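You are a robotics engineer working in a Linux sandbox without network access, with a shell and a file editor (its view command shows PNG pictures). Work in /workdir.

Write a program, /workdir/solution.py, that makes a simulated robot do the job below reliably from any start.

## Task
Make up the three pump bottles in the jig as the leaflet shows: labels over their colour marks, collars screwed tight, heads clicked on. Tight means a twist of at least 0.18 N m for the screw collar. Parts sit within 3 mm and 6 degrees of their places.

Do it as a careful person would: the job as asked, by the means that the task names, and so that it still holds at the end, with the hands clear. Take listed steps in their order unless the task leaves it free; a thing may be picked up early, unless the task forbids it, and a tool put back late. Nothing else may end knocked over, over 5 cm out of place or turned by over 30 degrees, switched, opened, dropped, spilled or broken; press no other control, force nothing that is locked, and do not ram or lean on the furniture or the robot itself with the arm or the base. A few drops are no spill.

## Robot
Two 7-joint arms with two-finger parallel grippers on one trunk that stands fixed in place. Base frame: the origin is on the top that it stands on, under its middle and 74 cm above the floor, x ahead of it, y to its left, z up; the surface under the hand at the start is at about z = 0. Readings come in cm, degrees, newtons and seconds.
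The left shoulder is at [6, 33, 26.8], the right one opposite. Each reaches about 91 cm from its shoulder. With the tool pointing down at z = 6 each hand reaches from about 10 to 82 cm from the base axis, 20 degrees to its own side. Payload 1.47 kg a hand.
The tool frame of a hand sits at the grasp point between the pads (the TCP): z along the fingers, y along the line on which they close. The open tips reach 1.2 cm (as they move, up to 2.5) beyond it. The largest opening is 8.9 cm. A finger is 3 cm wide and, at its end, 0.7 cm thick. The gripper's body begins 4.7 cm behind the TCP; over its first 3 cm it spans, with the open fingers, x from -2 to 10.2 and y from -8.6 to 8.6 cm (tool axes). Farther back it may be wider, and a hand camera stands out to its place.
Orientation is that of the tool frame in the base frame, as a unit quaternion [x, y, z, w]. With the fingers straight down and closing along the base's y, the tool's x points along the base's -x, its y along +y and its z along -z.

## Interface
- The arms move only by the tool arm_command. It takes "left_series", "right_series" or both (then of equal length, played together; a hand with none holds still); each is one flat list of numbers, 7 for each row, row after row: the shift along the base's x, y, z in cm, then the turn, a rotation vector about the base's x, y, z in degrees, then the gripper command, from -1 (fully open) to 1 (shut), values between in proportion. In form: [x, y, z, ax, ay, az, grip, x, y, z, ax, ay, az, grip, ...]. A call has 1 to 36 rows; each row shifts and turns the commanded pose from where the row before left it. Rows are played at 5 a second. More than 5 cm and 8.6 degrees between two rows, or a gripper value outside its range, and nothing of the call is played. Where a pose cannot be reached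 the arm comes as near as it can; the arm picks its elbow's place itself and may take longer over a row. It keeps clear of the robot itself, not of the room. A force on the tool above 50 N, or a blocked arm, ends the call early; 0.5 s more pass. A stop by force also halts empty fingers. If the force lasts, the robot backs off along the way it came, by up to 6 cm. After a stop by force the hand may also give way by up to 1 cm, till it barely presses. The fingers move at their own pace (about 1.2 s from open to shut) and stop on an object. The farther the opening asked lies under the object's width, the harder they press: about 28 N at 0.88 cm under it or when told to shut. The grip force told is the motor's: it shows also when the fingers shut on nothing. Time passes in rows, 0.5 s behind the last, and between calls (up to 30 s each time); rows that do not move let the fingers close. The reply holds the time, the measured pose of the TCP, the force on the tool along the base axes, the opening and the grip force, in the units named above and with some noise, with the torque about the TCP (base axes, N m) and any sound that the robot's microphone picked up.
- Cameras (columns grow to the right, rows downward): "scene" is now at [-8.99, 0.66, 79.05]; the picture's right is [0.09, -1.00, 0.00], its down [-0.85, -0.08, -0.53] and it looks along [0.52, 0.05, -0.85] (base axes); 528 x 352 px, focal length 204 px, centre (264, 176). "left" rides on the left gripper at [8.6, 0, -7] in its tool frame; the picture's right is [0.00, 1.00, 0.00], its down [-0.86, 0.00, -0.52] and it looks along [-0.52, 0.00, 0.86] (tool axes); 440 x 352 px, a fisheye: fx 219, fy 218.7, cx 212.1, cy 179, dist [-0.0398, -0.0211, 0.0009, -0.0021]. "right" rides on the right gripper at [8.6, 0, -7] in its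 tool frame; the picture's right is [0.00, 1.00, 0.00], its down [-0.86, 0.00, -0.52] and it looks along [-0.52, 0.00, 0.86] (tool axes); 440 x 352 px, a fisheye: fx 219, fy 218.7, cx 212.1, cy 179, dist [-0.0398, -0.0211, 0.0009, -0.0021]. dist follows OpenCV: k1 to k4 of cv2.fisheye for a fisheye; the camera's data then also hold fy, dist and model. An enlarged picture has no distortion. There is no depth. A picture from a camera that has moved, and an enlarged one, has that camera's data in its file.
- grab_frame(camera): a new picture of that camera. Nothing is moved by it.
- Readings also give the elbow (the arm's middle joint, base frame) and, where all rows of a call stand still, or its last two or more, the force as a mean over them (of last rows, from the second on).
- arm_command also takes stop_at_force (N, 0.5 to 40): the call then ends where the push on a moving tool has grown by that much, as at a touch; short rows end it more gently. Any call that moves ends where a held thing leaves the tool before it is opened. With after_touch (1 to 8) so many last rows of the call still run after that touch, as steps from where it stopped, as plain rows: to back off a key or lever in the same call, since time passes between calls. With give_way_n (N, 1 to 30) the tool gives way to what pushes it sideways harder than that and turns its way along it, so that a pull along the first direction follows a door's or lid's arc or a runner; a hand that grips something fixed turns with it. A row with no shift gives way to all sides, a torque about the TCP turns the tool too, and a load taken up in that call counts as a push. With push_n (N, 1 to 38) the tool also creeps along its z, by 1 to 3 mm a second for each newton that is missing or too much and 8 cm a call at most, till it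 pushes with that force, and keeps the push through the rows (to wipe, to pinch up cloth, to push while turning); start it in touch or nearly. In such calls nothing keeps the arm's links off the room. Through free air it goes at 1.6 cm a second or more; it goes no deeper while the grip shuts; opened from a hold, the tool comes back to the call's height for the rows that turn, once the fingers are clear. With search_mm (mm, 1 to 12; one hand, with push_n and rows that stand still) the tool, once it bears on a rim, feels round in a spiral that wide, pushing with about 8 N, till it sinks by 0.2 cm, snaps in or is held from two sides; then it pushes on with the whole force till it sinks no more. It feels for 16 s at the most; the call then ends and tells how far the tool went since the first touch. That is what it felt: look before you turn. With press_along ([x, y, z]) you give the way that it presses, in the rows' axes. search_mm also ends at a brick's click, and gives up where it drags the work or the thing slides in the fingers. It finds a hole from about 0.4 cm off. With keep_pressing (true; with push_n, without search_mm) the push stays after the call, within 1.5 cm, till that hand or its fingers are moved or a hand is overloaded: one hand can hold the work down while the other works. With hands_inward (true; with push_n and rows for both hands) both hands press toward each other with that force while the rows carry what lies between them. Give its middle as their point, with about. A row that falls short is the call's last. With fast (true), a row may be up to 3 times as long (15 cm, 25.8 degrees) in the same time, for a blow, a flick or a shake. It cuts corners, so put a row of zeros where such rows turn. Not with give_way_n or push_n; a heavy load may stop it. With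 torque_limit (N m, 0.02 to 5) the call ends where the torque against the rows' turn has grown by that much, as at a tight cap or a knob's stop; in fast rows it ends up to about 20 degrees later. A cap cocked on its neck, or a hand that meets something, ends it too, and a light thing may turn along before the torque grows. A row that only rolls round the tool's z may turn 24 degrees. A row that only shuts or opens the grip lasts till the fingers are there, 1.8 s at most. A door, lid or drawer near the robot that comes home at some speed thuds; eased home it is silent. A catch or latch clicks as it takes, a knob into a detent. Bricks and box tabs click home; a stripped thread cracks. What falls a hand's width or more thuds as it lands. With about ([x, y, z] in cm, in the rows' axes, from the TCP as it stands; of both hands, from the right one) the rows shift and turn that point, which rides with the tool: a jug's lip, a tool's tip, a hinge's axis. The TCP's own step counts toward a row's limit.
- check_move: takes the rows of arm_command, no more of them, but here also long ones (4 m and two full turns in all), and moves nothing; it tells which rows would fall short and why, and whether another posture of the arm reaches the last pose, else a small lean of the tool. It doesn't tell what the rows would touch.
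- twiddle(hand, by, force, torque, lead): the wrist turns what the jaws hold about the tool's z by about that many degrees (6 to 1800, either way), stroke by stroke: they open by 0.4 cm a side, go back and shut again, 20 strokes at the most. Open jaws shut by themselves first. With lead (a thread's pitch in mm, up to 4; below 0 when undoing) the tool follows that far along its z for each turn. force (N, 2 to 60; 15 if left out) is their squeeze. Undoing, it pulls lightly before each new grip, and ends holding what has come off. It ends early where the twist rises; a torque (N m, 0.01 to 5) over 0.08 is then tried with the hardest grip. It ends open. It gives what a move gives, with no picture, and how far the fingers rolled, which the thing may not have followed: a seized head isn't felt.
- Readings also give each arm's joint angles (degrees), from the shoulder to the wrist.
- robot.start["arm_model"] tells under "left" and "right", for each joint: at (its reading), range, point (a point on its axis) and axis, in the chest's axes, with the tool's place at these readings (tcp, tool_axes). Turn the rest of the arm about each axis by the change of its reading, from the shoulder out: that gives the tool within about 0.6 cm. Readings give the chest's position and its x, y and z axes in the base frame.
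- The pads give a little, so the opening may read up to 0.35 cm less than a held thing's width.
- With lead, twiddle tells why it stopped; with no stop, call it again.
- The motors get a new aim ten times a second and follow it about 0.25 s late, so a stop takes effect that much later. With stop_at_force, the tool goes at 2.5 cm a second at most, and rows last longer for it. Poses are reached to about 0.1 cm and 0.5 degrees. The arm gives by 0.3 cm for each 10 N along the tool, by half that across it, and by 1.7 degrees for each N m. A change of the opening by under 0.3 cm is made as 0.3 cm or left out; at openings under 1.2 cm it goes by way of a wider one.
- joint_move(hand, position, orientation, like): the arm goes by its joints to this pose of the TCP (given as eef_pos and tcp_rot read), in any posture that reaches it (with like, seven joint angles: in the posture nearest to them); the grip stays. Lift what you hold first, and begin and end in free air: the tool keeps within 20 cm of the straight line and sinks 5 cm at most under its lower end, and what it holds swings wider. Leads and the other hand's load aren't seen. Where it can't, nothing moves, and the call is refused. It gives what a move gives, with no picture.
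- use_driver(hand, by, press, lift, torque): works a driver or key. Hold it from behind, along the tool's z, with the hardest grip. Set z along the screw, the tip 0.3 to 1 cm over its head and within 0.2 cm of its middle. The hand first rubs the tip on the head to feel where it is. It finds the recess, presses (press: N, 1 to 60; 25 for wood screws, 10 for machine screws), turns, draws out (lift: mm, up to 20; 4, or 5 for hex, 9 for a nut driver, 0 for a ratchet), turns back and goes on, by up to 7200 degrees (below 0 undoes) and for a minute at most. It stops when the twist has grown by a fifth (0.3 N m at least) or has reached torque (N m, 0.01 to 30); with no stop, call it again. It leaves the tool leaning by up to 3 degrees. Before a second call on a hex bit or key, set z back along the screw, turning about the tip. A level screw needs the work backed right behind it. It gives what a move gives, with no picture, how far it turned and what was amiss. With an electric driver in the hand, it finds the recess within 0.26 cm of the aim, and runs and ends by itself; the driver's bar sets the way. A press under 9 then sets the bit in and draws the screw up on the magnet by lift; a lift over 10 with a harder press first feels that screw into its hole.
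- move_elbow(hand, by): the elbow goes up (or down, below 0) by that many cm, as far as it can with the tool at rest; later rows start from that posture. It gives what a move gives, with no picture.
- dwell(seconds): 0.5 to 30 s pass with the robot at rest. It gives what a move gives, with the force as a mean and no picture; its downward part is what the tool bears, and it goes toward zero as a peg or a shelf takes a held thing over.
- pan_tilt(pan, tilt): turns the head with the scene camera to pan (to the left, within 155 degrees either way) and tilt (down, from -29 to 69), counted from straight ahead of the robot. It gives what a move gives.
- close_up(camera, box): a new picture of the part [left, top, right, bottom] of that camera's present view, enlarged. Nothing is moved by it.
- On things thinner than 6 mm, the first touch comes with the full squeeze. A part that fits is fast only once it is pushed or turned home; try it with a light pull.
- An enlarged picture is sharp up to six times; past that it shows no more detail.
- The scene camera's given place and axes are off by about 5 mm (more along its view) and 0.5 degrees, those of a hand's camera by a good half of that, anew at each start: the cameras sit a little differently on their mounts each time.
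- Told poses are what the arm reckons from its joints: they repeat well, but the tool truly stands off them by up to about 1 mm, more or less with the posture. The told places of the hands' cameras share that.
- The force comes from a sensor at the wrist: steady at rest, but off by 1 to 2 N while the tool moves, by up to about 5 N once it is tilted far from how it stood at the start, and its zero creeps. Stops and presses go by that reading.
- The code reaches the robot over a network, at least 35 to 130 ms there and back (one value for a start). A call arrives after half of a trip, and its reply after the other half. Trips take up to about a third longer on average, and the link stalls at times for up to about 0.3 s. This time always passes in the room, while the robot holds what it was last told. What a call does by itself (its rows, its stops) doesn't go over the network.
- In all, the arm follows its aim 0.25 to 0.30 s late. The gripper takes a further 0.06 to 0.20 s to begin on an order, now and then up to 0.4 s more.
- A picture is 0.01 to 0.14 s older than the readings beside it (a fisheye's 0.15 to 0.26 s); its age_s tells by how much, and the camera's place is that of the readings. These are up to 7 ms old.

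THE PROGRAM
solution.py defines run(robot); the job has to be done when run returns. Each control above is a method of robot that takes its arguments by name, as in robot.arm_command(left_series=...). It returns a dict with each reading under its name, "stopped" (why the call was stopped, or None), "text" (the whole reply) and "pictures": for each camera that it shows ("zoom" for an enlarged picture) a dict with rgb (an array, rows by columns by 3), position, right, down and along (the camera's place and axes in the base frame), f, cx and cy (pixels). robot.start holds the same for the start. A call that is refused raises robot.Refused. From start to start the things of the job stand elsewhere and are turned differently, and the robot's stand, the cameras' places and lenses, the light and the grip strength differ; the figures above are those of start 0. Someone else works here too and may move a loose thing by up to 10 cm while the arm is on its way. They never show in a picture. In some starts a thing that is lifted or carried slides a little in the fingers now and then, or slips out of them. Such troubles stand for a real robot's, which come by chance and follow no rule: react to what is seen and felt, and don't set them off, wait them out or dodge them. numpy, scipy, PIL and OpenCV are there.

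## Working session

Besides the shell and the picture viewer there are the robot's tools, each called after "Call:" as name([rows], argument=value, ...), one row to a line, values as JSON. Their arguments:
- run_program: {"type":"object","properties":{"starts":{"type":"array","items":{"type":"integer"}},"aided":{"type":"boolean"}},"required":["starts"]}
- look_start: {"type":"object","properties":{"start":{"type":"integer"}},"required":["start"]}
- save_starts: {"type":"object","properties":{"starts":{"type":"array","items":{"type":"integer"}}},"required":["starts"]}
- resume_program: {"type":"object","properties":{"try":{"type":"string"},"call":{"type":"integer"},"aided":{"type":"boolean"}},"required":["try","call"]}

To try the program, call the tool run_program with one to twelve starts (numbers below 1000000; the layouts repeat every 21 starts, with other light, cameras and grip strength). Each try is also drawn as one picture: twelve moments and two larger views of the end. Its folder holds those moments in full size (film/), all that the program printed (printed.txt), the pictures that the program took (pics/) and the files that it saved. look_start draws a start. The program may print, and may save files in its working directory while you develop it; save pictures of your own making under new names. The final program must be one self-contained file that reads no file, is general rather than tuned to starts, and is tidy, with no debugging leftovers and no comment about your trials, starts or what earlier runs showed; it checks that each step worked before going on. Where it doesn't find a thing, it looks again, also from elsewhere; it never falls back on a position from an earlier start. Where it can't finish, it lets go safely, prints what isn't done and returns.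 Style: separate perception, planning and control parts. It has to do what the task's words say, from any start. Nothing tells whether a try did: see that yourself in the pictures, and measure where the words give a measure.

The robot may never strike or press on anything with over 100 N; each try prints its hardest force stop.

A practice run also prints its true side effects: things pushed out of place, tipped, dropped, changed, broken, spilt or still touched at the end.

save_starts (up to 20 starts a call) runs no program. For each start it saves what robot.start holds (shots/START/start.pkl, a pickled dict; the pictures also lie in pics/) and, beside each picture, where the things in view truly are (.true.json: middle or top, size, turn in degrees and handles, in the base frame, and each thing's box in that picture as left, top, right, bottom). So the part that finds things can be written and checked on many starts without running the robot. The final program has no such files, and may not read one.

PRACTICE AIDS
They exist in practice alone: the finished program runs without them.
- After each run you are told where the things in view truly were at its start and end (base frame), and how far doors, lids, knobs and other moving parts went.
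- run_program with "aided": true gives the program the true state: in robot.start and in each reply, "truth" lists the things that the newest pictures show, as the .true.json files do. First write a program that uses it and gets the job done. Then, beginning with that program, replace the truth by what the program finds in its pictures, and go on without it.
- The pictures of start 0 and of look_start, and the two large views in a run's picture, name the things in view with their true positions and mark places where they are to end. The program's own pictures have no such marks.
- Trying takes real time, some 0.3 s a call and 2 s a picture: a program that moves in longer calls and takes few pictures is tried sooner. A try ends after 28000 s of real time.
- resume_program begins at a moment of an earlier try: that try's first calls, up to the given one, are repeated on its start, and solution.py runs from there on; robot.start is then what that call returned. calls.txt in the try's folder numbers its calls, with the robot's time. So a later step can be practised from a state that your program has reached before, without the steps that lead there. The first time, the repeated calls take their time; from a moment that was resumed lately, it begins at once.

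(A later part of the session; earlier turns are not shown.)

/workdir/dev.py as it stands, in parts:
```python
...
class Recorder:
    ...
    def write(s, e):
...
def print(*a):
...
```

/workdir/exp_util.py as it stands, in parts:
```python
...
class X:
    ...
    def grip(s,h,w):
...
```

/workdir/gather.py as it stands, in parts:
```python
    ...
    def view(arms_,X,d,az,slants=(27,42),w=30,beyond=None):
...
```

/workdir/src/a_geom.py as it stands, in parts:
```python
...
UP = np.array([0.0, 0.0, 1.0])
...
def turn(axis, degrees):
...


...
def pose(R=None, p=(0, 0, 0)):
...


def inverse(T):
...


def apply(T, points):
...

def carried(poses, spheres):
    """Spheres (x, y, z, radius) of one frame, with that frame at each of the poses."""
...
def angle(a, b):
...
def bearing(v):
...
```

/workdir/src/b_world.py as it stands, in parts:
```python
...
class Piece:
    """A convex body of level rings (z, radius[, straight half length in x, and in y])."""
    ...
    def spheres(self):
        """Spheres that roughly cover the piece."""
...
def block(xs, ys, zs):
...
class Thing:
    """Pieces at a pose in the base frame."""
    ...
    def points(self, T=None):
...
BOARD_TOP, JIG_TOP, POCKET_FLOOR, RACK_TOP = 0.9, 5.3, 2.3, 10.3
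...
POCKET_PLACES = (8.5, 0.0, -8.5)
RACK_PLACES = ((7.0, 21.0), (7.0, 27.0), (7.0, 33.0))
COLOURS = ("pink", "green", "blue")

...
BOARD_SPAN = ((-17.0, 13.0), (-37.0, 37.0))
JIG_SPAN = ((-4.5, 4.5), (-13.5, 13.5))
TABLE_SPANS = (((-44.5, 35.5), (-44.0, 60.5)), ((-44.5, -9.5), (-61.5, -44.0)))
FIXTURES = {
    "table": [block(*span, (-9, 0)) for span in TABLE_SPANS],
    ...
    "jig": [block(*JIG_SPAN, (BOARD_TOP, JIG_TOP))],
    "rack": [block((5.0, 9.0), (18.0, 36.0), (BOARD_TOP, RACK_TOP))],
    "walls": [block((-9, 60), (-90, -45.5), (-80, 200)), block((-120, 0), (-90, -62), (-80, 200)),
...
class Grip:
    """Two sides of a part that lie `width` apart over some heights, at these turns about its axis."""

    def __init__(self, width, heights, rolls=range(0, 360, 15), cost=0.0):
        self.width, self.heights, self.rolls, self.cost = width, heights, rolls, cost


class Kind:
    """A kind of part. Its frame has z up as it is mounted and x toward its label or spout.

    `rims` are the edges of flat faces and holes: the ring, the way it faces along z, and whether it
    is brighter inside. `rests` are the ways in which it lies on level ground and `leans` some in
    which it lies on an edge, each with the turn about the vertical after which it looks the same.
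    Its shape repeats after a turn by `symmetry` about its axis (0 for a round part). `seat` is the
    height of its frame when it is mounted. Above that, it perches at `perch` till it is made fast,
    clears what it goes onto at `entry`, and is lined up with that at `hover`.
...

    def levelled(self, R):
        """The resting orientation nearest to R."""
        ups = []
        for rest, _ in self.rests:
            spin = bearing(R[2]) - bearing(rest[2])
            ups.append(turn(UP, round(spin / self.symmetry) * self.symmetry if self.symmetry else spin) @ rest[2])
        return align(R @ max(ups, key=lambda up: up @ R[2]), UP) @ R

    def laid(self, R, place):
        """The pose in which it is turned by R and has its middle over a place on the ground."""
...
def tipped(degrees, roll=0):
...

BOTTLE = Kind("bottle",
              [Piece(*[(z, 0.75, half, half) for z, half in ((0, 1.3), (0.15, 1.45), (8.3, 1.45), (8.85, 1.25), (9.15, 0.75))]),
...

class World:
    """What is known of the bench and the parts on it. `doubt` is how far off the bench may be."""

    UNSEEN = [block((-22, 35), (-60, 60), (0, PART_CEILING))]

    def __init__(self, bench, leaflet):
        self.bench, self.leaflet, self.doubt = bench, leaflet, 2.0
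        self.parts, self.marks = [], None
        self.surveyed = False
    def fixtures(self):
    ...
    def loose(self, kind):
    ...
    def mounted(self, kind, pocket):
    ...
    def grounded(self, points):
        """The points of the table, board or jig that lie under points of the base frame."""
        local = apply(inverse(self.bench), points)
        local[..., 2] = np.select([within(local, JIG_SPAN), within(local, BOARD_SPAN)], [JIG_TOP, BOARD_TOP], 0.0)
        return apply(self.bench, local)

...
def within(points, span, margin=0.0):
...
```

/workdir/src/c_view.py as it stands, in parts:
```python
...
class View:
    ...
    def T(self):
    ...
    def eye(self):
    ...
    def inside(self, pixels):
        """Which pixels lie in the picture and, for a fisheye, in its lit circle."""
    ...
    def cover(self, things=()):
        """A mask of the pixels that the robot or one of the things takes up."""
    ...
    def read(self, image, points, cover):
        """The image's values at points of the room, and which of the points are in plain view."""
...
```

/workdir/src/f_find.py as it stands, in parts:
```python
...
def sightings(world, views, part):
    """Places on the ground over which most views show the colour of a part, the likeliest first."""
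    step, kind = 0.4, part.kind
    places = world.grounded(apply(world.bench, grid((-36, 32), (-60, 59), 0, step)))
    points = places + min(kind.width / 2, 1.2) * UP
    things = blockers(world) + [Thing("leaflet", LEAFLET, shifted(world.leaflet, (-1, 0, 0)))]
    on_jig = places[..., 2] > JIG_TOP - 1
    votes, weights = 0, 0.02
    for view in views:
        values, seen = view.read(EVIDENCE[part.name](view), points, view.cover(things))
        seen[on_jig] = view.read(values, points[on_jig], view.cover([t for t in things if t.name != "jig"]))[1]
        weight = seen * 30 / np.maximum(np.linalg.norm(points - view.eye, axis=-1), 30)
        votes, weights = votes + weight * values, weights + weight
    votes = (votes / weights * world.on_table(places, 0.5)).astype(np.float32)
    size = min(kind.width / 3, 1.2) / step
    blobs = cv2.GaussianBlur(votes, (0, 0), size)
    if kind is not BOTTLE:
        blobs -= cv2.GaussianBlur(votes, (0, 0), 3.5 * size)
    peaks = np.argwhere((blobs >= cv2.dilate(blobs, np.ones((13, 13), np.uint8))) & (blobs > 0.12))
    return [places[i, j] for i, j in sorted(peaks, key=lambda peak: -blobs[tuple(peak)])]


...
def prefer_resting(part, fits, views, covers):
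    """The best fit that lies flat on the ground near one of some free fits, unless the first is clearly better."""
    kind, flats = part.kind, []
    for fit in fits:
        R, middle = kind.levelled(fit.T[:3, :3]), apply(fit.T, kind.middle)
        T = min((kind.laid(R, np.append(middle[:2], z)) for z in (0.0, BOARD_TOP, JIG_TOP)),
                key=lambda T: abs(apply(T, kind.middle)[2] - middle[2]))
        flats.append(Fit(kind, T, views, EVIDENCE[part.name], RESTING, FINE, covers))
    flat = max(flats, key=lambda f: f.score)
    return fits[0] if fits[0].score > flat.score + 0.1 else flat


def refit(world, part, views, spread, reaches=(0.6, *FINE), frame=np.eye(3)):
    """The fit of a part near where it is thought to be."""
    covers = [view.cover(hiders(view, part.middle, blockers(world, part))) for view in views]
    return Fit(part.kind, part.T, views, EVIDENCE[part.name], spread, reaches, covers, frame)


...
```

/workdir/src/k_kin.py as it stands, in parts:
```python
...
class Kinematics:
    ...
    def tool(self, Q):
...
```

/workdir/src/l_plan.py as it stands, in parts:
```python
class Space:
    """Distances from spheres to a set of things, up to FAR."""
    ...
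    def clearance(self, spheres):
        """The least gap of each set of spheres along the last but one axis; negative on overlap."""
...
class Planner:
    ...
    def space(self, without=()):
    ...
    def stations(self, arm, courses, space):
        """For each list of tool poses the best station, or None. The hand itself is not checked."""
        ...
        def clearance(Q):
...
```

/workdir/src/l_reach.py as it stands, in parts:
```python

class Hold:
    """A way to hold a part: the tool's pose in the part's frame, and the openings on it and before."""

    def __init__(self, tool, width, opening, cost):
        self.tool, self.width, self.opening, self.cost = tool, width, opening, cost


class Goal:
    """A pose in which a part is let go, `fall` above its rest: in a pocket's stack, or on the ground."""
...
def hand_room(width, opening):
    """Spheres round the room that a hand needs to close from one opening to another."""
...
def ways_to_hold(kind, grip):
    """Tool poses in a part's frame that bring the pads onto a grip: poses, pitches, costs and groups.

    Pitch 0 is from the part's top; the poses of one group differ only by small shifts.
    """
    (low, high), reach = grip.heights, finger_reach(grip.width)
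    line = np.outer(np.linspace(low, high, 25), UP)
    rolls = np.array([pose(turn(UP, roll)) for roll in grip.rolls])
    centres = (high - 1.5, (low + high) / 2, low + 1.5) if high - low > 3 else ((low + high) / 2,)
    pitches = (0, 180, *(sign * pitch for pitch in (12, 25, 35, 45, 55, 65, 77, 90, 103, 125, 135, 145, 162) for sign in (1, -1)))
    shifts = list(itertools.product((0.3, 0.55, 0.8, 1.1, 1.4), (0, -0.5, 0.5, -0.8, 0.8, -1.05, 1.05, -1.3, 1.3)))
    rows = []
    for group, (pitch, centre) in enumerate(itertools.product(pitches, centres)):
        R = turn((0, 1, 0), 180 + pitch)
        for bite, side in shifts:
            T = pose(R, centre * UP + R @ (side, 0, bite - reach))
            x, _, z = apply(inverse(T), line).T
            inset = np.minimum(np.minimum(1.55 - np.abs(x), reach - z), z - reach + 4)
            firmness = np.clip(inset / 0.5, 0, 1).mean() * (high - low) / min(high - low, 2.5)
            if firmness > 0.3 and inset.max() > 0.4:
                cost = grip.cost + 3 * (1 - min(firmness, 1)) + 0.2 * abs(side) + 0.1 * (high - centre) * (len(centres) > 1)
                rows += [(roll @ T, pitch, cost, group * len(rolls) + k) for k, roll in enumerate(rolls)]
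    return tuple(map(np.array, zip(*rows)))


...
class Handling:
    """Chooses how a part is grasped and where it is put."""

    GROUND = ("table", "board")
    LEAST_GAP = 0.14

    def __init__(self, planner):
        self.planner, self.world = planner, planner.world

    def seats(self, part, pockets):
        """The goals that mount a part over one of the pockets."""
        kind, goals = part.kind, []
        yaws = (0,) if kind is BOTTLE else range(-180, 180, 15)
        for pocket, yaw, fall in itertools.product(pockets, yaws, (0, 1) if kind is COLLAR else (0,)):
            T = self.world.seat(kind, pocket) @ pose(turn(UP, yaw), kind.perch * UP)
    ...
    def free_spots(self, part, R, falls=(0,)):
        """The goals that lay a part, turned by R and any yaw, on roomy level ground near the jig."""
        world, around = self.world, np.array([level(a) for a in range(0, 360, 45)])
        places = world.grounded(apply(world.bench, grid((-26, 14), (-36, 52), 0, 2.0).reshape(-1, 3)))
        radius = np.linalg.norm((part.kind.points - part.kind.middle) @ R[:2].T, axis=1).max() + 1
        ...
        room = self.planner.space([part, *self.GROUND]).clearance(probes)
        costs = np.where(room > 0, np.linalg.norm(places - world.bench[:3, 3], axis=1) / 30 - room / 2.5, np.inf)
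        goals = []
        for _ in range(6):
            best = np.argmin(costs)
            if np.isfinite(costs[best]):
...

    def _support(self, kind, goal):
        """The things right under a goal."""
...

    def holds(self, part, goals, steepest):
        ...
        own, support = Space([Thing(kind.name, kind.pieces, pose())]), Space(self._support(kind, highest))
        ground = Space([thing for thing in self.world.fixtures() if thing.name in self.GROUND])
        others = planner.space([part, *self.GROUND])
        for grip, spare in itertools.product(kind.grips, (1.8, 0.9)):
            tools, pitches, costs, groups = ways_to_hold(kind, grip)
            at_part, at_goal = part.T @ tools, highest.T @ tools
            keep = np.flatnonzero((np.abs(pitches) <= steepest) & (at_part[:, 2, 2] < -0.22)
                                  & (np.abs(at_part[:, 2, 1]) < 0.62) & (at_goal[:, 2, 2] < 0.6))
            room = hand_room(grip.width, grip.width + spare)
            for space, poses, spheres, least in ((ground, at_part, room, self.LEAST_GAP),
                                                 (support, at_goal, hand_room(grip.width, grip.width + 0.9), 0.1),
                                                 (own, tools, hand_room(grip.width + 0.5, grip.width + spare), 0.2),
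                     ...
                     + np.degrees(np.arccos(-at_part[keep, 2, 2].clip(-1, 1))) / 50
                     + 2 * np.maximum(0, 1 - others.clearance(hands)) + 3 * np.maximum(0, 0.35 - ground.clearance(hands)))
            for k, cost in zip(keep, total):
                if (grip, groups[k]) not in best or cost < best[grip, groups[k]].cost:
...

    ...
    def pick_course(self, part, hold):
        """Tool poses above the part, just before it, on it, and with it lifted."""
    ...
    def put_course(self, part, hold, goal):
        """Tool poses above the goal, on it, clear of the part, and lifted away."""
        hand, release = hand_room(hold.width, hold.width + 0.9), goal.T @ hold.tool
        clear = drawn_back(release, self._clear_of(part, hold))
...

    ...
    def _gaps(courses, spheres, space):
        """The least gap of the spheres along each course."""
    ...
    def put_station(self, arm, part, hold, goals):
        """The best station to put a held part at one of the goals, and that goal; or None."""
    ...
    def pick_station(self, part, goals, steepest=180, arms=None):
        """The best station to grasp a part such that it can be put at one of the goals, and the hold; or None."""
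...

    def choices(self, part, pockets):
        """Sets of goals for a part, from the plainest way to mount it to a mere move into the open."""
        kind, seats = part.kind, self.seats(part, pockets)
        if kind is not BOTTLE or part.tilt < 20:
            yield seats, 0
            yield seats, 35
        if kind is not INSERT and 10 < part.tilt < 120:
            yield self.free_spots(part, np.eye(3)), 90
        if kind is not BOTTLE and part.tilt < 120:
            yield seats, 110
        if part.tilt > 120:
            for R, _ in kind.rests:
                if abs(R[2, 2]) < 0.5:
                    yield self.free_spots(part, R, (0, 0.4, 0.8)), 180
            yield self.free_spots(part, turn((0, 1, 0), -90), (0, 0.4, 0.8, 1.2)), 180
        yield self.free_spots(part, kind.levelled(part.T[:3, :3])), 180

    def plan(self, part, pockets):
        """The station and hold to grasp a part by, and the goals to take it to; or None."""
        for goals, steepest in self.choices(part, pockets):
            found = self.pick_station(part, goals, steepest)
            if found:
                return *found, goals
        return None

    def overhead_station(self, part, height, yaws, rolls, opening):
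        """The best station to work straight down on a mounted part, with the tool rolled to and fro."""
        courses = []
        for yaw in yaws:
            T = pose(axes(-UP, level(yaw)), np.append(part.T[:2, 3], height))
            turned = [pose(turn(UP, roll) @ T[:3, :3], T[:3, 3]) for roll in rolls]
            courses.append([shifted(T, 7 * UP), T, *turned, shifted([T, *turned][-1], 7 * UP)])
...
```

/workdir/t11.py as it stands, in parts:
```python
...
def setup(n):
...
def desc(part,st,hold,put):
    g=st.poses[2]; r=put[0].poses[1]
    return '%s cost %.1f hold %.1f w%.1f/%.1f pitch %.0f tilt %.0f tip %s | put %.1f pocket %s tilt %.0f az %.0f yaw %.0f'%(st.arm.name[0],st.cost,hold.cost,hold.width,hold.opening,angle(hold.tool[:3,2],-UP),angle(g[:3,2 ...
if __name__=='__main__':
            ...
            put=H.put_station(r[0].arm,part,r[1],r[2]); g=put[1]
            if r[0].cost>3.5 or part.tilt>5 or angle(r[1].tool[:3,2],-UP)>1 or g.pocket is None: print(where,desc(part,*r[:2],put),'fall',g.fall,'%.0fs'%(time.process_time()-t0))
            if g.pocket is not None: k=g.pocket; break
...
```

```bash
cd /workdir; python3 - <<'E'
import re
def sub(f,a,b,n=1):
    s=open(f).read(); assert a in s,(f,a); open(f,'w').write(s.replace(a,b) if n==0 else s.replace(a,b,n))
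f='src/b_world.py'
sub(f,'''RACK_PLACES = ((7.0, 21.0), (7.0, 27.0), (7.0, 33.0))
''','''RACK_HOLES = ((7.0, 21.0), (7.0, 27.0), (7.0, 33.0))
RACK_SHELVES = ((7.0, 24.0), (7.0, 30.0))
''')
sub(f,'''JIG_SPAN = ((-4.5, 4.5), (-13.5, 13.5))
''','''JIG_SPAN = ((-4.5, 4.5), (-13.5, 13.5))
RACK_SPAN = ((5.0, 9.0), (18.0, 36.0))
''')
sub(f,'block((5.0, 9.0), (18.0, 36.0), (BOARD_TOP, RACK_TOP))','block(*RACK_SPAN, (BOARD_TOP, RACK_TOP))')
sub(f,'''    """Two sides of a part that lie `width` apart over some heights, at these turns about its axis."""

    def __init__(self, width, heights, rolls=range(0, 360, 15), cost=0.0):
        self.width, self.heights, self.rolls, self.cost = width, heights, rolls, cost
''','''    """Two sides of a part that lie `width` apart over some heights, at these turns about the z axis of `frame`."""

    def __init__(self, width, heights, rolls=range(0, 360, 15), cost=0.0, frame=np.eye(4)):
        self.width, self.heights, self.rolls, self.cost, self.frame = width, heights, rolls, cost, frame


class Shape:
    """What a camera sees of a thing: the outline of some pieces, and the edges of flat faces and holes.

    Each of the `rims` is a ring, the way it faces along z, and whether it is brighter inside.
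    """

    def __init__(self, pieces, rims):
        self.outlined, self.rims = pieces, rims
        self.points = np.vstack([p.points for p in pieces])
        self.bottom, self.top = self.points[:, 2].min(), self.points[:, 2].max()
        self.middle = np.array([0.0, 0.0, (self.bottom + self.top) / 2])
        self.size = np.linalg.norm(self.points - self.middle, axis=1).max()
''')
s=open(f).read()
a=s.index('class Kind:'); b=s.index('    def levelled')
s=s[:a]+'''class Kind(Shape):
    """A kind of part. Its frame has z up as it is mounted and x toward its label or spout.

    `showing` are the pieces that stay in sight when it is mounted. `rests` are the ways in which it
    lies on level ground and `leans` some in which it lies on an edge, each with the turn about the
    vertical after which it looks the same. Its shape repeats after a turn by `symmetry` about its
    axis (0 for a round part). `seat` is the height of its frame when it is mounted, and it perches
    `perch` above that till it is made fast. Above the perch, it can safely be let go below `caught`,
    clears what it goes onto at `entry`, and is lined up with that at `hover`.
    """

    def __init__(self, name, pieces, rims, rests, symmetry, grips, seat, caught, entry, hover,
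                 perch=0.0, leans=(), showing=None):
        super().__init__(pieces, rims)
        self.name, self.pieces, self.sunk = name, pieces, Shape(showing or pieces, rims)
        self.rests, self.leans, self.symmetry, self.grips = rests, list(leans), symmetry, grips
        self.seat, self.perch, self.caught, self.entry, self.hover = seat, perch, caught, entry, hover
        self.width = grips[0].width
        self.spheres = np.vstack([piece.spheres() for piece in pieces])

'''+s[b:]
a=s.index('BOTTLE = Kind'); b=s.index('class World')
s=s[:a]+'''def bottle_pieces(foot):
    rings = (*foot, (8.3, 1.45), (8.85, 1.25), (9.15, 0.75))
    return [Piece(*[(z, 0.75, half, half) for z, half in rings]), Piece((9.15, 1.22), (10.5, 1.22), (10.75, 1.15))]


INSERT_TOP = [Piece((0, 1.15), (0.2, 1.15)), Piece((0.2, 0.68), (2.3, 0.68), (2.4, 0.55)),
              Piece((2.4, 0.35), (3.5, 0.35), (3.6, 0.27))]
BOTTLE = Kind("bottle", bottle_pieces([(0, 1.3), (0.15, 1.45)]), showing=bottle_pieces([(2.9, 1.45)]),
              rims=[(Piece((10.75, 0.85)), 1, -1)],
              rests=[(tipped(0), 90), (tipped(90), 360), (tipped(90, 45), 360)], symmetry=90,
              grips=[Grip(4.4, (0.5, 8.3), range(0, 360, 90)), Grip(5.6, (0.5, 8.3), range(45, 360, 90), cost=4.0)],
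              seat=POCKET_FLOOR, caught=1.5, entry=3.0, hover=6.0)
INSERT = Kind("insert", INSERT_TOP + [Piece((-3.3, 0.2), (-2.5, 0.75), (0, 0.75)), Piece((-8.8, 0.2), (-3.3, 0.2))],
              showing=INSERT_TOP, rims=[(Piece((3.6, 0.27)), 1, 1)], rests=[(tipped(84), 360)], symmetry=0,
              grips=[Grip(1.36, (0.2, 2.3))], seat=13.1, caught=2.0, entry=8.8, hover=11.0)
COLLAR = Kind("collar", [Piece((0, 1.55), (0.05, 1.6), (1.75, 1.6), (1.8, 1.55))],
              rims=[(Piece((1.8, 0.73)), 1, -1), (Piece((0, 1.35)), -1, -1)],
              rests=[(tipped(0), 0), (tipped(180), 0), (tipped(90), 360)], leans=[(tipped(25), 360), (tipped(155), 360)],
              symmetry=0, grips=[Grip(3.12, (0.05, 1.75))], seat=11.8, perch=0.7, caught=0.4, entry=4.2, hover=7.0)
HEAD = Kind("head",
            [Piece((1.25, 1.18), (1.5, 1.29), (2.25, 1.29), (2.5, 1.17)), Piece((0, 0.77), (0.07, 0.84), (1.25, 0.84)),
             Piece(*[(z, 0.02, 1.13, half) for z, half in ((1.7, 0.23), (1.85, 0.38), (2.2, 0.38), (2.35, 0.23))],
                   at=(2.15, 0))],
            rims=[], rests=[(tipped(0), 360), (tipped(180), 360), (tipped(90, -16), 360), (tipped(-90, 16), 360)],
            symmetry=360, grips=[Grip(2.6, (1.4, 2.3)), Grip(1.66, (0.05, 1.2), cost=0.3),
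                                 Grip(2.5, (-0.6, 0.6), (0, 180), 2.0, pose(tipped(90), (0, 0, 1.25)))],
            seat=15.5, perch=0.45, caught=0.4, entry=0.75, hover=4.5)
STACK = (BOTTLE, INSERT, COLLAR, HEAD)


class Part(Thing):
    """A part of the kit; `pocket` is where it has been mounted, and `fast` whether it is done there."""

    def __init__(self, kind, T, colour=None):
        super().__init__(f"{colour} {kind.name}" if colour else kind.name, kind.pieces, T)
        self.kind, self.colour = kind, colour
        self.pocket, self.fast = None, False

    @property
    def tilt(self):
        return angle(self.T[:3, 2], UP)

    @property
    def sunk(self):
        """Whether it sits in a hole; an insert cannot stand upright anywhere else."""
        return self.pocket is not None or self.kind is INSERT and self.tilt < 20

    @property
    def shape(self):
        return self.kind.sunk if self.sunk else self.kind

    @property
    def middle(self):
        return apply(self.T, self.shape.middle)


'''+s[b:]
open(f,'w').write(s)
sub(f,'''        """The points of the table, board or jig that lie under points of the base frame."""
        local = apply(inverse(self.bench), points)
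        local[..., 2] = np.select([within(local, JIG_SPAN), within(local, BOARD_SPAN)], [JIG_TOP, BOARD_TOP], 0.0)
''','''        """The points of the table, board, jig or rack that lie under points of the base frame."""
        local = apply(inverse(self.bench), points)
        local[..., 2] = np.select([within(local, span) for span in (JIG_SPAN, RACK_SPAN, BOARD_SPAN)],
                                  [JIG_TOP, RACK_TOP, BOARD_TOP], 0.0)
''')
f='src/f_find.py'
sub(f,'on_jig = places[..., 2] > JIG_TOP - 1','raised_ = places[..., 2] > JIG_TOP - 1')
sub(f,'''        seen[on_jig] = view.read(values, points[on_jig], view.cover([t for t in things if t.name != "jig"]))[1]''','''        seen[raised_] = view.read(values, points[raised_], view.cover([t for t in things if t.name not in ("jig", "rack")]))[1]''')
sub(f,'for z in (0.0, BOARD_TOP, JIG_TOP))','for z in (0.0, BOARD_TOP, JIG_TOP, RACK_TOP))')
sub(f,'return Fit(part.kind, part.T, views, EVIDENCE[part.name], spread','return Fit(part.shape, part.T, views, EVIDENCE[part.name], spread')
f='src/l_reach.py'
sub(f,'rolls = np.array([pose(turn(UP, roll)) for roll in grip.rolls])','rolls = np.array([grip.frame @ pose(turn(UP, roll)) for roll in grip.rolls])')
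sub(f,'''                cost = grip.cost + 3 * (1 - min(firmness, 1)) + 0.2''','''                cost = grip.cost + 3 * (1 - min(firmness, 1)) + 4 * max(0.6 - firmness, 0) + 0.2''')
sub(f,'''        costs = np.where(room > 0, np.linalg.norm(places - world.bench[:3, 3], axis=1) / 30 - room / 2.5, np.inf)
''','''        tall = Space([thing for thing in world.fixtures() if thing.name in ("post", "walls", "leaflet")])
        headroom = tall.clearance(np.column_stack([places + 20 * UP, np.full(len(places), 18.0)])[:, None])
        costs = np.linalg.norm(places - world.bench[:3, 3], axis=1) / 30 - room / 2.5 + np.maximum(0, 3 - headroom) / 4
        costs[room <= 0] = np.inf
''')
sub(f,'''    def _support(self, kind, goal):''','''    def rack_spots(self, part):
        """The goals that stand a part, as it is, on the rack, where a level hand can get at it."""
        R, goals = part.kind.levelled(part.T[:3, :3]), []
        for place, yaw in itertools.product(RACK_SHELVES, range(-60, 61, 30)):
            turned = turn(UP, bearing(self.world.bench[:3, 0]) + yaw - bearing(R[:, 0])) @ R
            goals.append(Goal(part.kind.laid(turned, apply(self.world.bench, (*place, RACK_TOP))), 0, abs(yaw) / 60))
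        return sorted(goals, key=lambda goal: goal.cost)

    def _support(self, kind, goal):''')
sub(f,'''(at_part[:, 2, 2] < -0.22)''','''(at_part[:, 2, 2] < flattest)''')
sub(f,'''        others = planner.space([part, *self.GROUND])
        for grip''','''        others = planner.space([part, *self.GROUND])
        flattest = 0.25 if part.middle[2] > RACK_TOP else -0.22
        for grip''')
s=open(f).read()
a=s.index('    def choices'); b=s.index('    def overhead_station')
s=s[:a]+'''    def choices(self, part, pockets):
        """Sets of goals for a part, from the plainest way to mount it to a mere move into the open.

        Each comes with the steepest pitch of the hold, and with a cost for what is left to do after it.
        """
        kind, seats = part.kind, self.seats(part, pockets)
        if part.tilt < (20 if kind is BOTTLE else 120):
            yield seats, 0, 0
            yield seats, 35, 0
        if kind is not INSERT and 10 < part.tilt < 120:
            yield self.free_spots(part, np.eye(3)), 90, 0
        if kind is not BOTTLE:
            yield seats, 110, 0
        if part.tilt > 120:
            if kind is not BOTTLE and part.middle[2] < RACK_TOP:
                yield self.rack_spots(part), 180, 0
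            for R, _ in kind.rests:
                if abs(R[2, 2]) < 0.5:
                    yield self.free_spots(part, R, (0, 0.4, 0.8)), 180, 4
        yield self.free_spots(part, kind.levelled(part.T[:3, :3])), 180, 6

    def plan(self, part, pockets):
        """The station and hold to grasp a part by, and the goals to take it to; or None."""
        best, least = None, math.inf
        for goals, steepest, left in self.choices(part, pockets):
            found = self.pick_station(part, goals, steepest) if least > self.GOOD_ENOUGH + left else None
            if found and found[0].cost + left < least:
                best, least = (*found, goals), found[0].cost + left
        return best

'''+s[b:]
s=s.replace('    LEAST_GAP = 0.14\n','    LEAST_GAP = 0.14\n    GOOD_ENOUGH = 6.0\n')
open(f,'w').write(s)
E
sed -i 's/RACK_PLACES/RACK_HOLES/' t*.py
(python3 t11.py 4 8 13 > v/o1.txt 2>&1 &  python3 t11.py 18 19 2 > v/o2.txt 2>&1; wait); cat v/o1.txt v/o2.txt | cut -c1-190
```

```text
4 green bottle t90 [11. 45.] l cost 3.7 hold 1.8 w4.4/6.2 pitch 55 tilt 35 tip [-0.   -0.9   6.17] | put 1.6 pocket None tilt 55 az 90 yaw 0 fall 0 3s
4 collar t25 [ 14. -25.] r cost 3.6 hold 2.3 w3.1/4.9 pitch 12 tilt 13 tip [0.   0.43 0.5 ] | put 0.4 pocket 0 tilt 12 az -180 yaw 90 fall 0 2s
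4 collar t23 [ -3. -38.] r cost 4.3 hold 2.1 w3.1/4.9 pitch 35 tilt 13 tip [-0.3  -1.14  1.05] | put 0.4 pocket 1 tilt 35 az -60 yaw -135 fall 0 2s
4 head t180 [-23.  -0.] l cost 5.6 hold 4.8 w2.6/4.4 pitch 180 tilt 0 tip [-0.    0.    2.15] | put 0.4 pocket None tilt 0 az -9 yaw -180 fall 0 4s
4 head t180 [ 7. 24.] r cost 8.3 hold 4.7 w1.7/3.5 pitch 90 tilt 90 tip [ 1.1  -0.   -0.43] | put 2.8 pocket 0 tilt 90 az -60 yaw 120 fall 0 8s
4 cpu 23
8 collar t0 [-16. -25.] r cost 4.2 hold 1.8 w3.1/4.9 pitch 12 tilt 12 tip [-1.1   0.3   0.58] | put 0.4 pocket 1 tilt 12 az 60 yaw 75 fall 0 3s
8 head t180 [-23. -11.] l cost 6.8 hold 5.0 w1.7/3.5 pitch 162 tilt 18 tip [ 0.09 -0.02  0.91] | put 0.3 pocket None tilt 18 az 15 yaw -180 fall 0 6s
8 head t180 [ 7. 24.] r cost 7.9 hold 4.7 w1.7/3.5 pitch 90 tilt 90 tip [ 1.06  0.28 -0.43] | put 2.2 pocket 0 tilt 90 az -75 yaw 90 fall 0 7s
8 cpu 21
13 pink bottle t90 [20. 29.] l cost 4.4 hold 2.1 w4.4/6.2 pitch 90 tilt 0 tip [-0.   -0.55  2.  ] | put 1.7 pocket None tilt 0 az -148 yaw -161 fall 0 3s
13 pink bottle t90 [-24. -14.] l cost 5.8 hold 1.9 w4.4/6.2 pitch 90 tilt 0 tip [-0.   -0.55  4.4 ] | put 1.7 pocket None tilt 0 az -170 yaw 139 fall 0 3s
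13 pink bottle t90 [-24. -14.] l cost 4.5 hold 1.9 w4.4/6.2 pitch 90 tilt 0 tip [-0.   -0.55  4.4 ] | put 1.7 pocket None tilt 0 az -170 yaw 139 fall 0 3s
13 pink bottle t90 [-24. -14.] l cost 4.5 hold 1.9 w4.4/6.2 pitch 90 tilt 0 tip [-0.   -0.55  4.4 ] | put 1.7 pocket None tilt 0 az -170 yaw 139 fall 0 3s
13 head t180 [ -6. -41.] r cost 6.0 hold 5.1 w2.6/4.4 pitch 145 tilt 35 tip [1.   0.27 1.49] | put 0.4 pocket None tilt 35 az -15 yaw 180 fall 0 4s
13 head t180 [ 7. 24.] r cost 8.2 hold 4.7 w1.7/3.5 pitch 90 tilt 90 tip [ 1.1  -0.   -0.43] | put 2.7 pocket 0 tilt 90 az -60 yaw 120 fall 0 8s
13 cpu 29
18 head t90 [  6. -38.] NO PLAN
18 cpu 11
19 green bottle t90 [21. 29.] l cost 5.5 hold 1.7 w4.4/6.2 pitch 77 tilt 13 tip [-0.   -0.78  6.62] | put 2.2 pocket None tilt 77 az -90 yaw -180 fall 0 1s
19 head t180 [-23.   1.] l cost 5.6 hold 4.7 w2.6/4.4 pitch 180 tilt 0 tip [-0.   -0.    2.15] | put 0.5 pocket None tilt 0 az -13 yaw -180 fall 0 4s
19 head t180 [ 7. 24.] r cost 8.2 hold 4.7 w1.7/3.5 pitch 90 tilt 90 tip [ 1.1  -0.   -0.43] | put 2.7 pocket 0 tilt 90 az -60 yaw 120 fall 0 7s
19 cpu 19
2 pink bottle t90 [-12.  45.] l cost 8.6 hold 5.8 w5.6/7.4 pitch 45 tilt 45 tip [-0.55 -0.55  6.02] | put 1.4 pocket None tilt 45 az -165 yaw 150 fall 0 2s
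2 pink bottle t0 [-22. -10.] l cost 3.2 hold 1.1 w4.4/6.2 pitch 25 tilt 25 tip [-0.   -0.59  5.53] | put 0.5 pocket 0 tilt 25 az 90 yaw -0 fall 0 2s
2 collar t0 [-14. -25.] r cost 3.8 hold 1.0 w3.1/4.9 pitch 0 tilt 0 tip [ 0.   -0.    0.35] | put 0.4 pocket 2 tilt 0 az 12 yaw 180 fall 0 1s
2 cpu 12
```

```bash
cd /workdir; cat t12.py; python3 - <<'E'
from t11 import *
W,pl,H=setup(18)
p=[p for p in W.parts if p.kind is HEAD and p.tilt>5][0]
print(inverse(W.bench)@p.T)
for q in W.parts: print(q.name,apply(inverse(W.bench),q.middle),round(q.tilt))
print(W.bench[:3,3])
E
```

```text
from t11 import *
def why(n,sel,stage=False):
    W,pl,H=setup(n); part=sel(W)
    for kind in STACK[:STACK.index(part.kind)]:
        for k,p in enumerate(W.loose(kind)): p.T=W.seat(kind,k); p.pocket=k
    print(n,part.name,'at',part.middle,'axis',part.T[:3,2],'x',part.T[:3,0])
    goals=H.free_spots(part,np.eye(3)) if stage else H.seats(part,[0,1,2])
    holds=H.holds(part,goals,180); print(len(holds),'holds'); space=pl.space([part])
    for h in holds[:int(sys.argv[1])]:
        c=H.pick_course(part,h); g=H._gaps([c],hand_room(h.width,h.opening),space)[0]
        S=[pl.stations(a,[c],space)[0] for a in pl.arms]; S0=[pl.stations(a,[c],Space([]))[0] for a in pl.arms]
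        Pt=[s and H.put_station(s.arm,part,h,goals) for s in S]
        print(' %.1f w%.1f/%.1f pitch %.0f tilt %.0f az %.0f gap %.2f'%(h.cost,h.width,h.opening,angle(h.tool[:3,2],-UP),angle(c[2][:3,2],-UP),bearing(c[2][:3,2]),g),[s and round(s.cost,1) for s in S],[s and round(s.cost,1) for s in S0],[p and round(p[0].cost,1) for p in Pt])
if __name__=='__main__':
    why(0,lambda W:max(W.loose(COLLAR),key=lambda p:p.tilt))
    why(4,lambda W:max(W.loose(HEAD),key=lambda p:p.tilt))
    why(13,lambda W:max(W.loose(HEAD),key=lambda p:p.tilt))
    why(13,lambda W:max(W.loose(BOTTLE),key=lambda p:p.tilt),True)
[[  0.89   0.26   0.37   5.88]
 [  0.35   0.1   -0.93 -37.29]
 [ -0.28   0.96  -0.     1.29]
 [  0.     0.     0.     1.  ]]
pink bottle [-15.01  -1.24   6.3 ] 0
insert [ 6.86 33.02 12.1 ] 0
green bottle [-1.44 34.34  6.3 ] 0
insert [ 6.85 27.02 12.1 ] 0
blue bottle [  4.53 -28.48   6.3 ] 0
insert [ 6.84 21.02 12.1 ] 0
collar [11.61 10.81  1.8 ] 0
head [ -9.5 -24.1   2.2] 0
collar [ -4.28 -35.36   1.8 ] 0
head [  6.34 -38.45   1.29] 90
collar [ -9.74 -15.55   1.8 ] 0
head [ 10.21 -14.3    2.2 ] 0
[39.21  4.47  0.  ]
```

```bash
cd /workdir; cat > ed.py <<'E'
def sub(f,a,b,n=1):
    f=f if '/' in f or f.endswith('.py') else __import__('glob').glob('/workdir/src/%s*.py'%f)[0]
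    s=open(f).read(); assert a in s,(f,a); open(f,'w').write(s.replace(a,b) if n==0 else s.replace(a,b,n))
def span(f,a,b,new):
    """replace from marker a up to (not including) marker b (None = end)"""
    f=f if '/' in f or f.endswith('.py') else __import__('glob').glob('/workdir/src/%s*.py'%f)[0]
    s=open(f).read(); i=s.index(a); j=len(s) if b is None else s.index(b,i+1); open(f,'w').write(s[:i]+new+s[j:])
E
python3 - <<'E'
from ed import *
sub('b_','Grip(2.5, (-0.6, 0.6)','Grip(2.5, (-0.8, 0.8)')
sub('l_reach','(0.3, 0.55, 0.8, 1.1, 1.4)','(0.1, 0.3, 0.55, 0.8, 1.1, 1.4)')
sub('l_reach','''        ground = Space([thing for thing in self.world.fixtures() if thing.name in self.GROUND])
        others = planner.space([part, *self.GROUND])
        flattest = 0.25 if part.middle[2] > RACK_TOP else -0.22
''','''        on_rack = part.middle[2] > RACK_TOP
        under, flattest = ((*self.GROUND, "rack"), 0.25) if on_rack else (self.GROUND, -0.22)
        ground = Space([thing for thing in self.world.fixtures() if thing.name in under])
        others = planner.space([part, *under])
''')
sub('l_reach','''            room = hand_room(grip.width, grip.width + spare)
''','''            room, letting_go = (hand_room(grip.width, grip.width + more) for more in (spare, RELEASE))
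''')
sub('l_reach','(support, at_goal, hand_room(grip.width, grip.width + 0.9), 0.1)','(support, at_goal, letting_go, 0.1)')
sub('l_reach','''3 * np.maximum(0, 0.35 - ground.clearance(hands)))''','''3 * np.maximum(0, 0.35 - ground.clearance(hands))
                     + 3 * np.maximum(0, 0.5 - support.clearance(carried(at_goal[keep], letting_go))))''')
sub('l_reach','hold.width + 0.9','hold.width + RELEASE',0)
sub('l_reach','''

class Hold:''','''

RELEASE = 0.9


class Hold:''')
E
cat > t13.py <<'E'
from t12 import *
W,pl,H=setup(18); part=max(W.loose(HEAD),key=lambda p:p.tilt)
for kind in STACK[:3]:
    for k,p in enumerate(W.loose(kind)): p.T=W.seat(kind,k); p.pocket=k
goals=H.free_spots(part,HEAD.levelled(part.T[:3,:3])); print({tuple(apply(inverse(W.bench),g.T[:3,3]).round(-1)):round(g.cost,1) for g in goals})
holds=H.holds(part,goals,180); print(len(holds)); space=pl.space([part])
for h in holds[:10]:
    c=H.pick_course(part,h); g=H._gaps([c],hand_room(h.width,h.opening),space)[0]
    S=[pl.stations(a,[c],space)[0] for a in pl.arms]; S0=[pl.stations(a,[c],Space([]))[0] for a in pl.arms]
    print(' %.1f w%.1f/%.1f pitch %.0f tilt %.0f az %.0f gap %.2f'%(h.cost,h.width,h.opening,angle(h.tool[:3,2],-UP),angle(c[2][:3,2],-UP),bearing(c[2][:3,2]),g),c[2][:3,0],[s and round(s.cost,1) for s in S],[s and round(s.cost,1) for s in S0])
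g=HEAD.grips[2]; tools,pit,costs,gr=ways_to_hold(HEAD,g); A=part.T@tools; k=np.flatnonzero(A[:,2,2]<-.9); room=hand_room(2.5,3.4)
G=Space([t for t in W.fixtures() if t.name in H.GROUND]).clearance(carried(A[k],room)); O=pl.space([part,*H.GROUND]).clearance(carried(A[k],room)); own=Space([Thing('',HEAD.pieces,pose())]).clearance(carried(tools[k],hand_room(3,3.4)))
for i in np.argsort(-G)[:6]: print(A[k[i],:3,2],G[i],O[i],own[i])
E
python3 t13.py
```

```text
{(np.float64(-20.0), np.float64(10.0), np.float64(0.0)): np.float64(0.8), (np.float64(-10.0), np.float64(20.0), np.float64(0.0)): np.float64(0.9), (np.float64(-10.0), np.float64(30.0), np.float64(0.0)): np.float64(1.1), (np.float64(-0.0), np.float64(30.0), np.float64(0.0)): np.float64(0.9), (np.float64(-20.0), np.float64(20.0), np.float64(0.0)): np.float64(1.0), (np.float64(-20.0), np.float64(-20.0), np.float64(0.0)): np.float64(1.0)}
9
 5.0 w2.6/4.4 pitch 103 tilt 19 az -22 gap 0.33 [-0.31  0.93 -0.22] [None, None] [None, np.float64(1.2)]
 8.1 w2.5/4.3 pitch 90 tilt 2 az 22 gap 0.29 [-0.93 -0.37 -0.03] [None, np.float64(2.2)] [None, np.float64(1.4)]
 8.6 w2.5/4.3 pitch 90 tilt 16 az -158 gap 0.21 [ 0.89  0.36 -0.28] [None, None] [None, np.float64(0.5)]
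 8.6 w2.5/4.3 pitch 90 tilt 16 az -158 gap 0.21 [-0.89 -0.36  0.28] [None, np.float64(1.4)] [None, np.float64(1.5)]
 8.7 w2.5/4.3 pitch 90 tilt 51 az -158 gap 0.24 [-0.58 -0.23  0.78] [None, None] [None, np.float64(1.2)]
 8.8 w2.5/4.3 pitch 90 tilt 34 az -158 gap 0.26 [ 0.77  0.31 -0.56] [None, np.float64(0.9)] [None, np.float64(0.5)]
 8.8 w2.5/4.3 pitch 90 tilt 34 az -158 gap 0.26 [-0.77 -0.31  0.56] [None, np.float64(1.6)] [None, np.float64(1.3)]
 9.2 w2.5/4.3 pitch 90 tilt 2 az 22 gap 0.21 [0.93 0.37 0.03] [None, None] [None, np.float64(0.5)]
 9.9 w2.5/4.3 pitch 90 tilt 61 az -158 gap -1.08 [-0.45 -0.18  0.87] [None, None] [None, np.float64(1.3)]
[ 0.03  0.01 -1.  ] 0.29255580846650153 1.1143714165479972 0.24999999999999944
[ 0.03  0.01 -1.  ] 0.2925558084665011 0.3394296252527731 0.24999999999999944
[ 0.03  0.01 -1.  ] 0.2902956013537674 0.8195055526665493 0.24999999999999944
[ 0.03  0.01 -1.  ] 0.290295601353767 0.04456376137132523 0.2499999999999999
[ 0.03  0.01 -1.  ] 0.2901191340097292 0.4509232228147342 0.24999999999999944
[ 0.03  0.01 -1.  ] 0.2901191340097292 -0.3240185684804828 0.2499999999999999
```

```bash
cd /workdir; cat > t13.py <<'E'
from t12 import *
W,pl,H=setup(13); part=max(W.loose(BOTTLE),key=lambda p:p.tilt); print(W.bench[:3,3])
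for it in range(2):
  for goals,st,left in H.choices(part,[0]):
    print(sorted({(round(g.cost-0,1),*map(int,apply(inverse(W.bench),apply(g.T,BOTTLE.middle)).round()[:2])) for g in goals}))
    holds=H.holds(part,goals,st); print(len(holds)); space=pl.space([part])
    for h in holds[:6]:
        c=H.pick_course(part,h); g=H._gaps([c],hand_room(h.width,h.opening),space)[0]
        S=[pl.stations(a,[c],space)[0] for a in pl.arms]; Pt=[s and H.put_station(s.arm,part,h,goals) for s in S]
        print(' %.1f w%.1f/%.1f pitch %.0f tilt %.0f az %.0f gap %.2f'%(h.cost,h.width,h.opening,angle(h.tool[:3,2],-UP),angle(c[2][:3,2],-UP),bearing(c[2][:3,2]),g),[s and float(round(s.cost,1)) for s in S],[p and float(round(p[0].cost,1)) for p in Pt])
  r=H.plan(part,[0]); put=H.put_station(r[0].arm,part,r[1],r[2]); part.T=put[1].T; print(part.middle,part.T[:3,2])
E
python3 t13.py
```

```text
[39.02 -5.48 -0.  ]
[(np.float64(0.8), -22, -12), (np.float64(1.0), -22, -20), (np.float64(1.2), -26, -26), (np.float64(1.3), -12, 18), (np.float64(1.3), -4, 24), (np.float64(1.4), -4, 42)]
0
[(np.float64(0.9), -24, -14), (np.float64(1.2), -26, -22), (np.float64(1.5), -6, 44), (np.float64(1.6), -22, 44), (np.float64(1.6), -14, 46), (np.float64(1.7), 0, 50)]
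10
 2.1 w4.4/6.2 pitch 90 tilt 0 az -76 gap 1.63 [0.6, None] [1.7, None]
 2.2 w4.4/6.2 pitch 90 tilt 0 az -76 gap 1.09 [0.8, None] [2.1, None]
 2.4 w4.4/6.2 pitch 103 tilt 13 az -11 gap 1.04 [0.9, None] [2.1, None]
 2.4 w4.4/6.2 pitch 77 tilt 13 az 169 gap 0.91 [1.0, None] [2.2, None]
 2.9 w4.4/6.2 pitch 77 tilt 13 az 169 gap 0.64 [1.8, None] [2.1, None]
 3.7 w4.4/6.2 pitch 103 tilt 13 az -11 gap 0.34 [0.8, None] [2.1, None]
[ 14.99 -19.42   2.19] [ 0.33 -0.94  0.  ]
[(np.float64(0.8), -22, -12), (np.float64(1.0), -22, -20), (np.float64(1.2), -26, -26), (np.float64(1.3), -12, 18), (np.float64(1.3), -4, 24), (np.float64(1.4), -4, 42)]
23
 1.7 w4.4/6.2 pitch 77 tilt 13 az 109 gap 1.11 [None, None] [None, None]
 1.7 w4.4/6.2 pitch 65 tilt 25 az 109 gap 0.89 [None, None] [None, None]
 1.8 w4.4/6.2 pitch 55 tilt 35 az 109 gap 0.49 [None, None] [None, None]
 1.8 w4.4/6.2 pitch 55 tilt 35 az 109 gap 0.49 [None, None] [None, None]
 1.8 w4.4/6.2 pitch 45 tilt 45 az 109 gap 0.42 [None, None] [None, None]
 1.8 w4.4/6.2 pitch 35 tilt 55 az 109 gap 0.40 [None, None] [None, None]
[(np.float64(0.9), -24, -14), (np.float64(1.2), -26, -22), (np.float64(1.5), -6, 44), (np.float64(1.6), -22, 44), (np.float64(1.6), -14, 46), (np.float64(1.7), 0, 50)]
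56
 1.7 w4.4/6.2 pitch 90 tilt 0 az -148 gap 1.65 [None, None] [None, None]
 1.7 w4.4/6.2 pitch 90 tilt 0 az -110 gap 1.65 [None, None] [None, None]
 1.7 w4.4/6.2 pitch 77 tilt 13 az 109 gap 1.11 [None, None] [None, None]
 1.7 w4.4/6.2 pitch 77 tilt 13 az 109 gap 1.11 [None, None] [None, None]
 1.7 w4.4/6.2 pitch 65 tilt 25 az 109 gap 0.89 [None, None] [None, None]
 1.7 w4.4/6.2 pitch 65 tilt 25 az 109 gap 0.89 [None, None] [None, None]
[ 14.99 -19.42   2.19] [-0.65 -0.76  0.  ]
```

```bash
cd /workdir; python3 - <<'E'
from ed import *
sub('l_reach','''        costs = np.linalg.norm(places - world.bench[:3, 3], axis=1) / 30 - room / 2.5 + np.maximum(0, 3 - headroom) / 4
''','''        elbow_room = cdist(places[:, :2], [arm.kin.shoulder[:2] for arm in self.planner.arms]).min(axis=1)
        costs = (np.linalg.norm(places - world.bench[:3, 3], axis=1) / 30 - room / 2.5
                 + np.maximum(0, 3 - headroom) / 4 + np.maximum(0, 27 - elbow_room) / 4)
''')
sub('t11.py',"'%s cost %.1f hold %.1f w%.1f/%.1f pitch %.0f tilt %.0f tip","'%s cost %.1f hold %.1f w%.1f/%.1f pitch %.0f tilt %.0f az %.0f tip")
sub('t11.py',"angle(g[:3,2],-UP),apply","angle(g[:3,2],-UP),bearing(g[:3,2]),apply")
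sub('t11.py',"if r[0].cost>3.5 or part.tilt>5 or angle(r[1].tool[:3,2],-UP)>1 or","if r[0].cost>4.5 or part.tilt>35 or")
E
(python3 t11.py 4 8 13 5 11 12 > v/o1.txt 2>&1 &  python3 t11.py 18 19 2 3 14 16 > v/o2.txt 2>&1; wait); cat v/o1.txt v/o2.txt | cut -c1-190
```

```text
4 green bottle t90 [11. 45.] l cost 3.8 hold 1.8 w4.4/6.2 pitch 55 tilt 35 az -92 tip [-0.   -0.9   6.17] | put 1.7 pocket None tilt 55 az -120 yaw 150 fall 0 2s
4 head t180 [-23.  -0.] l cost 5.7 hold 4.9 w1.7/3.5 pitch 180 tilt 0 az -52 tip [-0.    0.    0.92] | put 0.4 pocket None tilt 0 az -9 yaw -180 fall 0 5s
4 head t180 [ 7. 24.] l cost 8.2 hold 5.1 w1.7/3.5 pitch 90 tilt 90 az -135 tip [-0.99  0.99 -0.42] | put 2.0 pocket 2 tilt 90 az 0 yaw 45 fall 0 5s
4 cpu 22
8 head t180 [-23. -11.] l cost 6.8 hold 5.0 w1.7/3.5 pitch 162 tilt 18 az -160 tip [ 0.09 -0.02  0.91] | put 0.3 pocket None tilt 18 az 15 yaw -180 fall 0 5s
8 head t180 [ 7. 24.] r cost 7.8 hold 4.8 w2.6/4.4 pitch 90 tilt 90 az -15 tip [0.53 0.14 0.8 ] | put 1.9 pocket 2 tilt 90 az 135 yaw -60 fall 0 5s
8 cpu 21
13 pink bottle t90 [20. 29.] l cost 4.8 hold 2.1 w4.4/6.2 pitch 90 tilt 0 az -76 tip [-0.   -0.55  2.  ] | put 2.1 pocket None tilt 0 az -178 yaw 169 fall 0 2s
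13 pink bottle t90 [ 8. 50.] l cost 5.4 hold 2.1 w4.4/6.2 pitch 77 tilt 13 az 79 tip [-0.   -0.89  4.71] | put 2.8 pocket None tilt 77 az -90 yaw -180 fall 0 2s
13 head t180 [ -6. -41.] r cost 6.1 hold 5.2 w1.7/3.5 pitch 145 tilt 35 az -124 tip [1.   0.27 0.27] | put 0.4 pocket None tilt 35 az -15 yaw 180 fall 0 5s
13 head t180 [ 7. 24.] l cost 8.2 hold 5.1 w1.7/3.5 pitch 90 tilt 90 az -135 tip [-0.99  0.99 -0.42] | put 2.0 pocket 2 tilt 90 az -0 yaw 45 fall 0 6s
13 cpu 23
5 green bottle t90 [10. 45.] l cost 4.1 hold 1.8 w4.4/6.2 pitch 55 tilt 35 az -66 tip [-0.   -0.9   6.17] | put 1.4 pocket None tilt 55 az 30 yaw -60 fall 0 1s
5 collar t23 [-18. -21.] r cost 5.3 hold 2.5 w3.1/4.9 pitch 45 tilt 23 az 162 tip [-0.   -1.13  0.9 ] | put 0.4 pocket 2 tilt 45 az 135 yaw 45 fall 0 13s
5 cpu 25
11 pink bottle t90 [ 2. 44.] l cost 4.0 hold 1.8 w4.4/6.2 pitch 35 tilt 55 az -94 tip [-0.   -0.63  5.9 ] | put 1.3 pocket None tilt 35 az 120 yaw 30 fall 0 3s
11 green bottle t90 [-12.  45.] l cost 4.3 hold 1.8 w4.4/6.2 pitch 55 tilt 35 az -104 tip [-0.   -0.9   6.17] | put 1.9 pocket None tilt 55 az -120 yaw 150 fall 0 4s
11 cpu 16
12 green bottle t90 [ 1. 46.] l cost 3.7 hold 1.8 w4.4/6.2 pitch 55 tilt 35 az -85 tip [-0.   -0.9   6.17] | put 1.4 pocket None tilt 55 az 90 yaw 0 fall 0 2s
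12 cpu 11
18 head t90 [  6. -38.] r cost 11.2 hold 8.8 w2.5/4.3 pitch 90 tilt 34 az -158 tip [-1.27  0.31  1.25] | put 1.5 pocket None tilt 34 az -158 yaw -158 fall 0 4s
18 head t90 [  2. -24.] r cost 6.2 hold 3.9 w2.6/4.4 pitch 77 tilt 19 az 65 tip [ 0.15 -0.25  1.78] | put 1.0 pocket 2 tilt 77 az 120 yaw 0 fall 0 7s
18 cpu 19
19 green bottle t90 [21. 29.] l cost 5.5 hold 1.7 w4.4/6.2 pitch 77 tilt 13 az -153 tip [-0.   -0.78  6.62] | put 2.2 pocket None tilt 77 az -90 yaw -180 fall 0 1s
19 head t180 [-23.   1.] l cost 5.8 hold 4.9 w1.7/3.5 pitch 180 tilt 0 az 28 tip [-0.   -0.    0.92] | put 0.4 pocket None tilt 0 az -13 yaw -180 fall 0 4s
19 head t180 [ 7. 30.] l cost 7.9 hold 5.1 w1.7/3.5 pitch 90 tilt 90 az -120 tip [-0.7   1.21 -0.42] | put 2.1 pocket 2 tilt 90 az 0 yaw 60 fall 0 4s
19 cpu 18
2 pink bottle t90 [-12.  45.] l cost 8.7 hold 5.8 w5.6/7.4 pitch 45 tilt 45 az -87 tip [-0.55 -0.55  6.02] | put 1.5 pocket None tilt 45 az 105 yaw 60 fall 0 1s
2 cpu 10
3 green bottle t90 [-10.  46.] l cost 8.5 hold 5.8 w5.6/7.4 pitch 45 tilt 45 az -88 tip [-0.55 -0.55  6.02] | put 2.1 pocket None tilt 45 az -75 yaw -120 fall 0 2s
3 cpu 12
14 pink bottle t90 [-24.   8.] r cost 6.7 hold 2.3 w4.4/6.2 pitch 65 tilt 25 az -16 tip [-0.   -1.21  1.99] | put 3.1 pocket None tilt 65 az -0 yaw -90 fall 0 3s
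14 green bottle t90 [-1. 44.] l cost 3.9 hold 1.8 w4.4/6.2 pitch 55 tilt 35 az -114 tip [-0.   -0.9   6.17] | put 1.3 pocket None tilt 55 az 60 yaw -30 fall 0 3s
14 blue bottle t90 [-14. -44.] r cost 5.8 hold 2.4 w4.4/6.2 pitch 103 tilt 13 az -86 tip [-0.   -0.78  4.58] | put 1.4 pocket None tilt 13 az 34 yaw -56 fall 0 2s
14 blue bottle t90 [-8. 26.] l cost 4.7 hold 1.9 w4.4/6.2 pitch 65 tilt 25 az -146 tip [-0.   -0.94  6.92] | put 2.0 pocket None tilt 65 az -90 yaw -180 fall 0 4s
14 cpu 20
16 green bottle t90 [-11.  44.] l cost 4.6 hold 1.8 w4.4/6.2 pitch 55 tilt 35 az -77 tip [-0.   -0.9   6.17] | put 1.7 pocket None tilt 55 az -120 yaw 150 fall 0 1s
16 cpu 14
```

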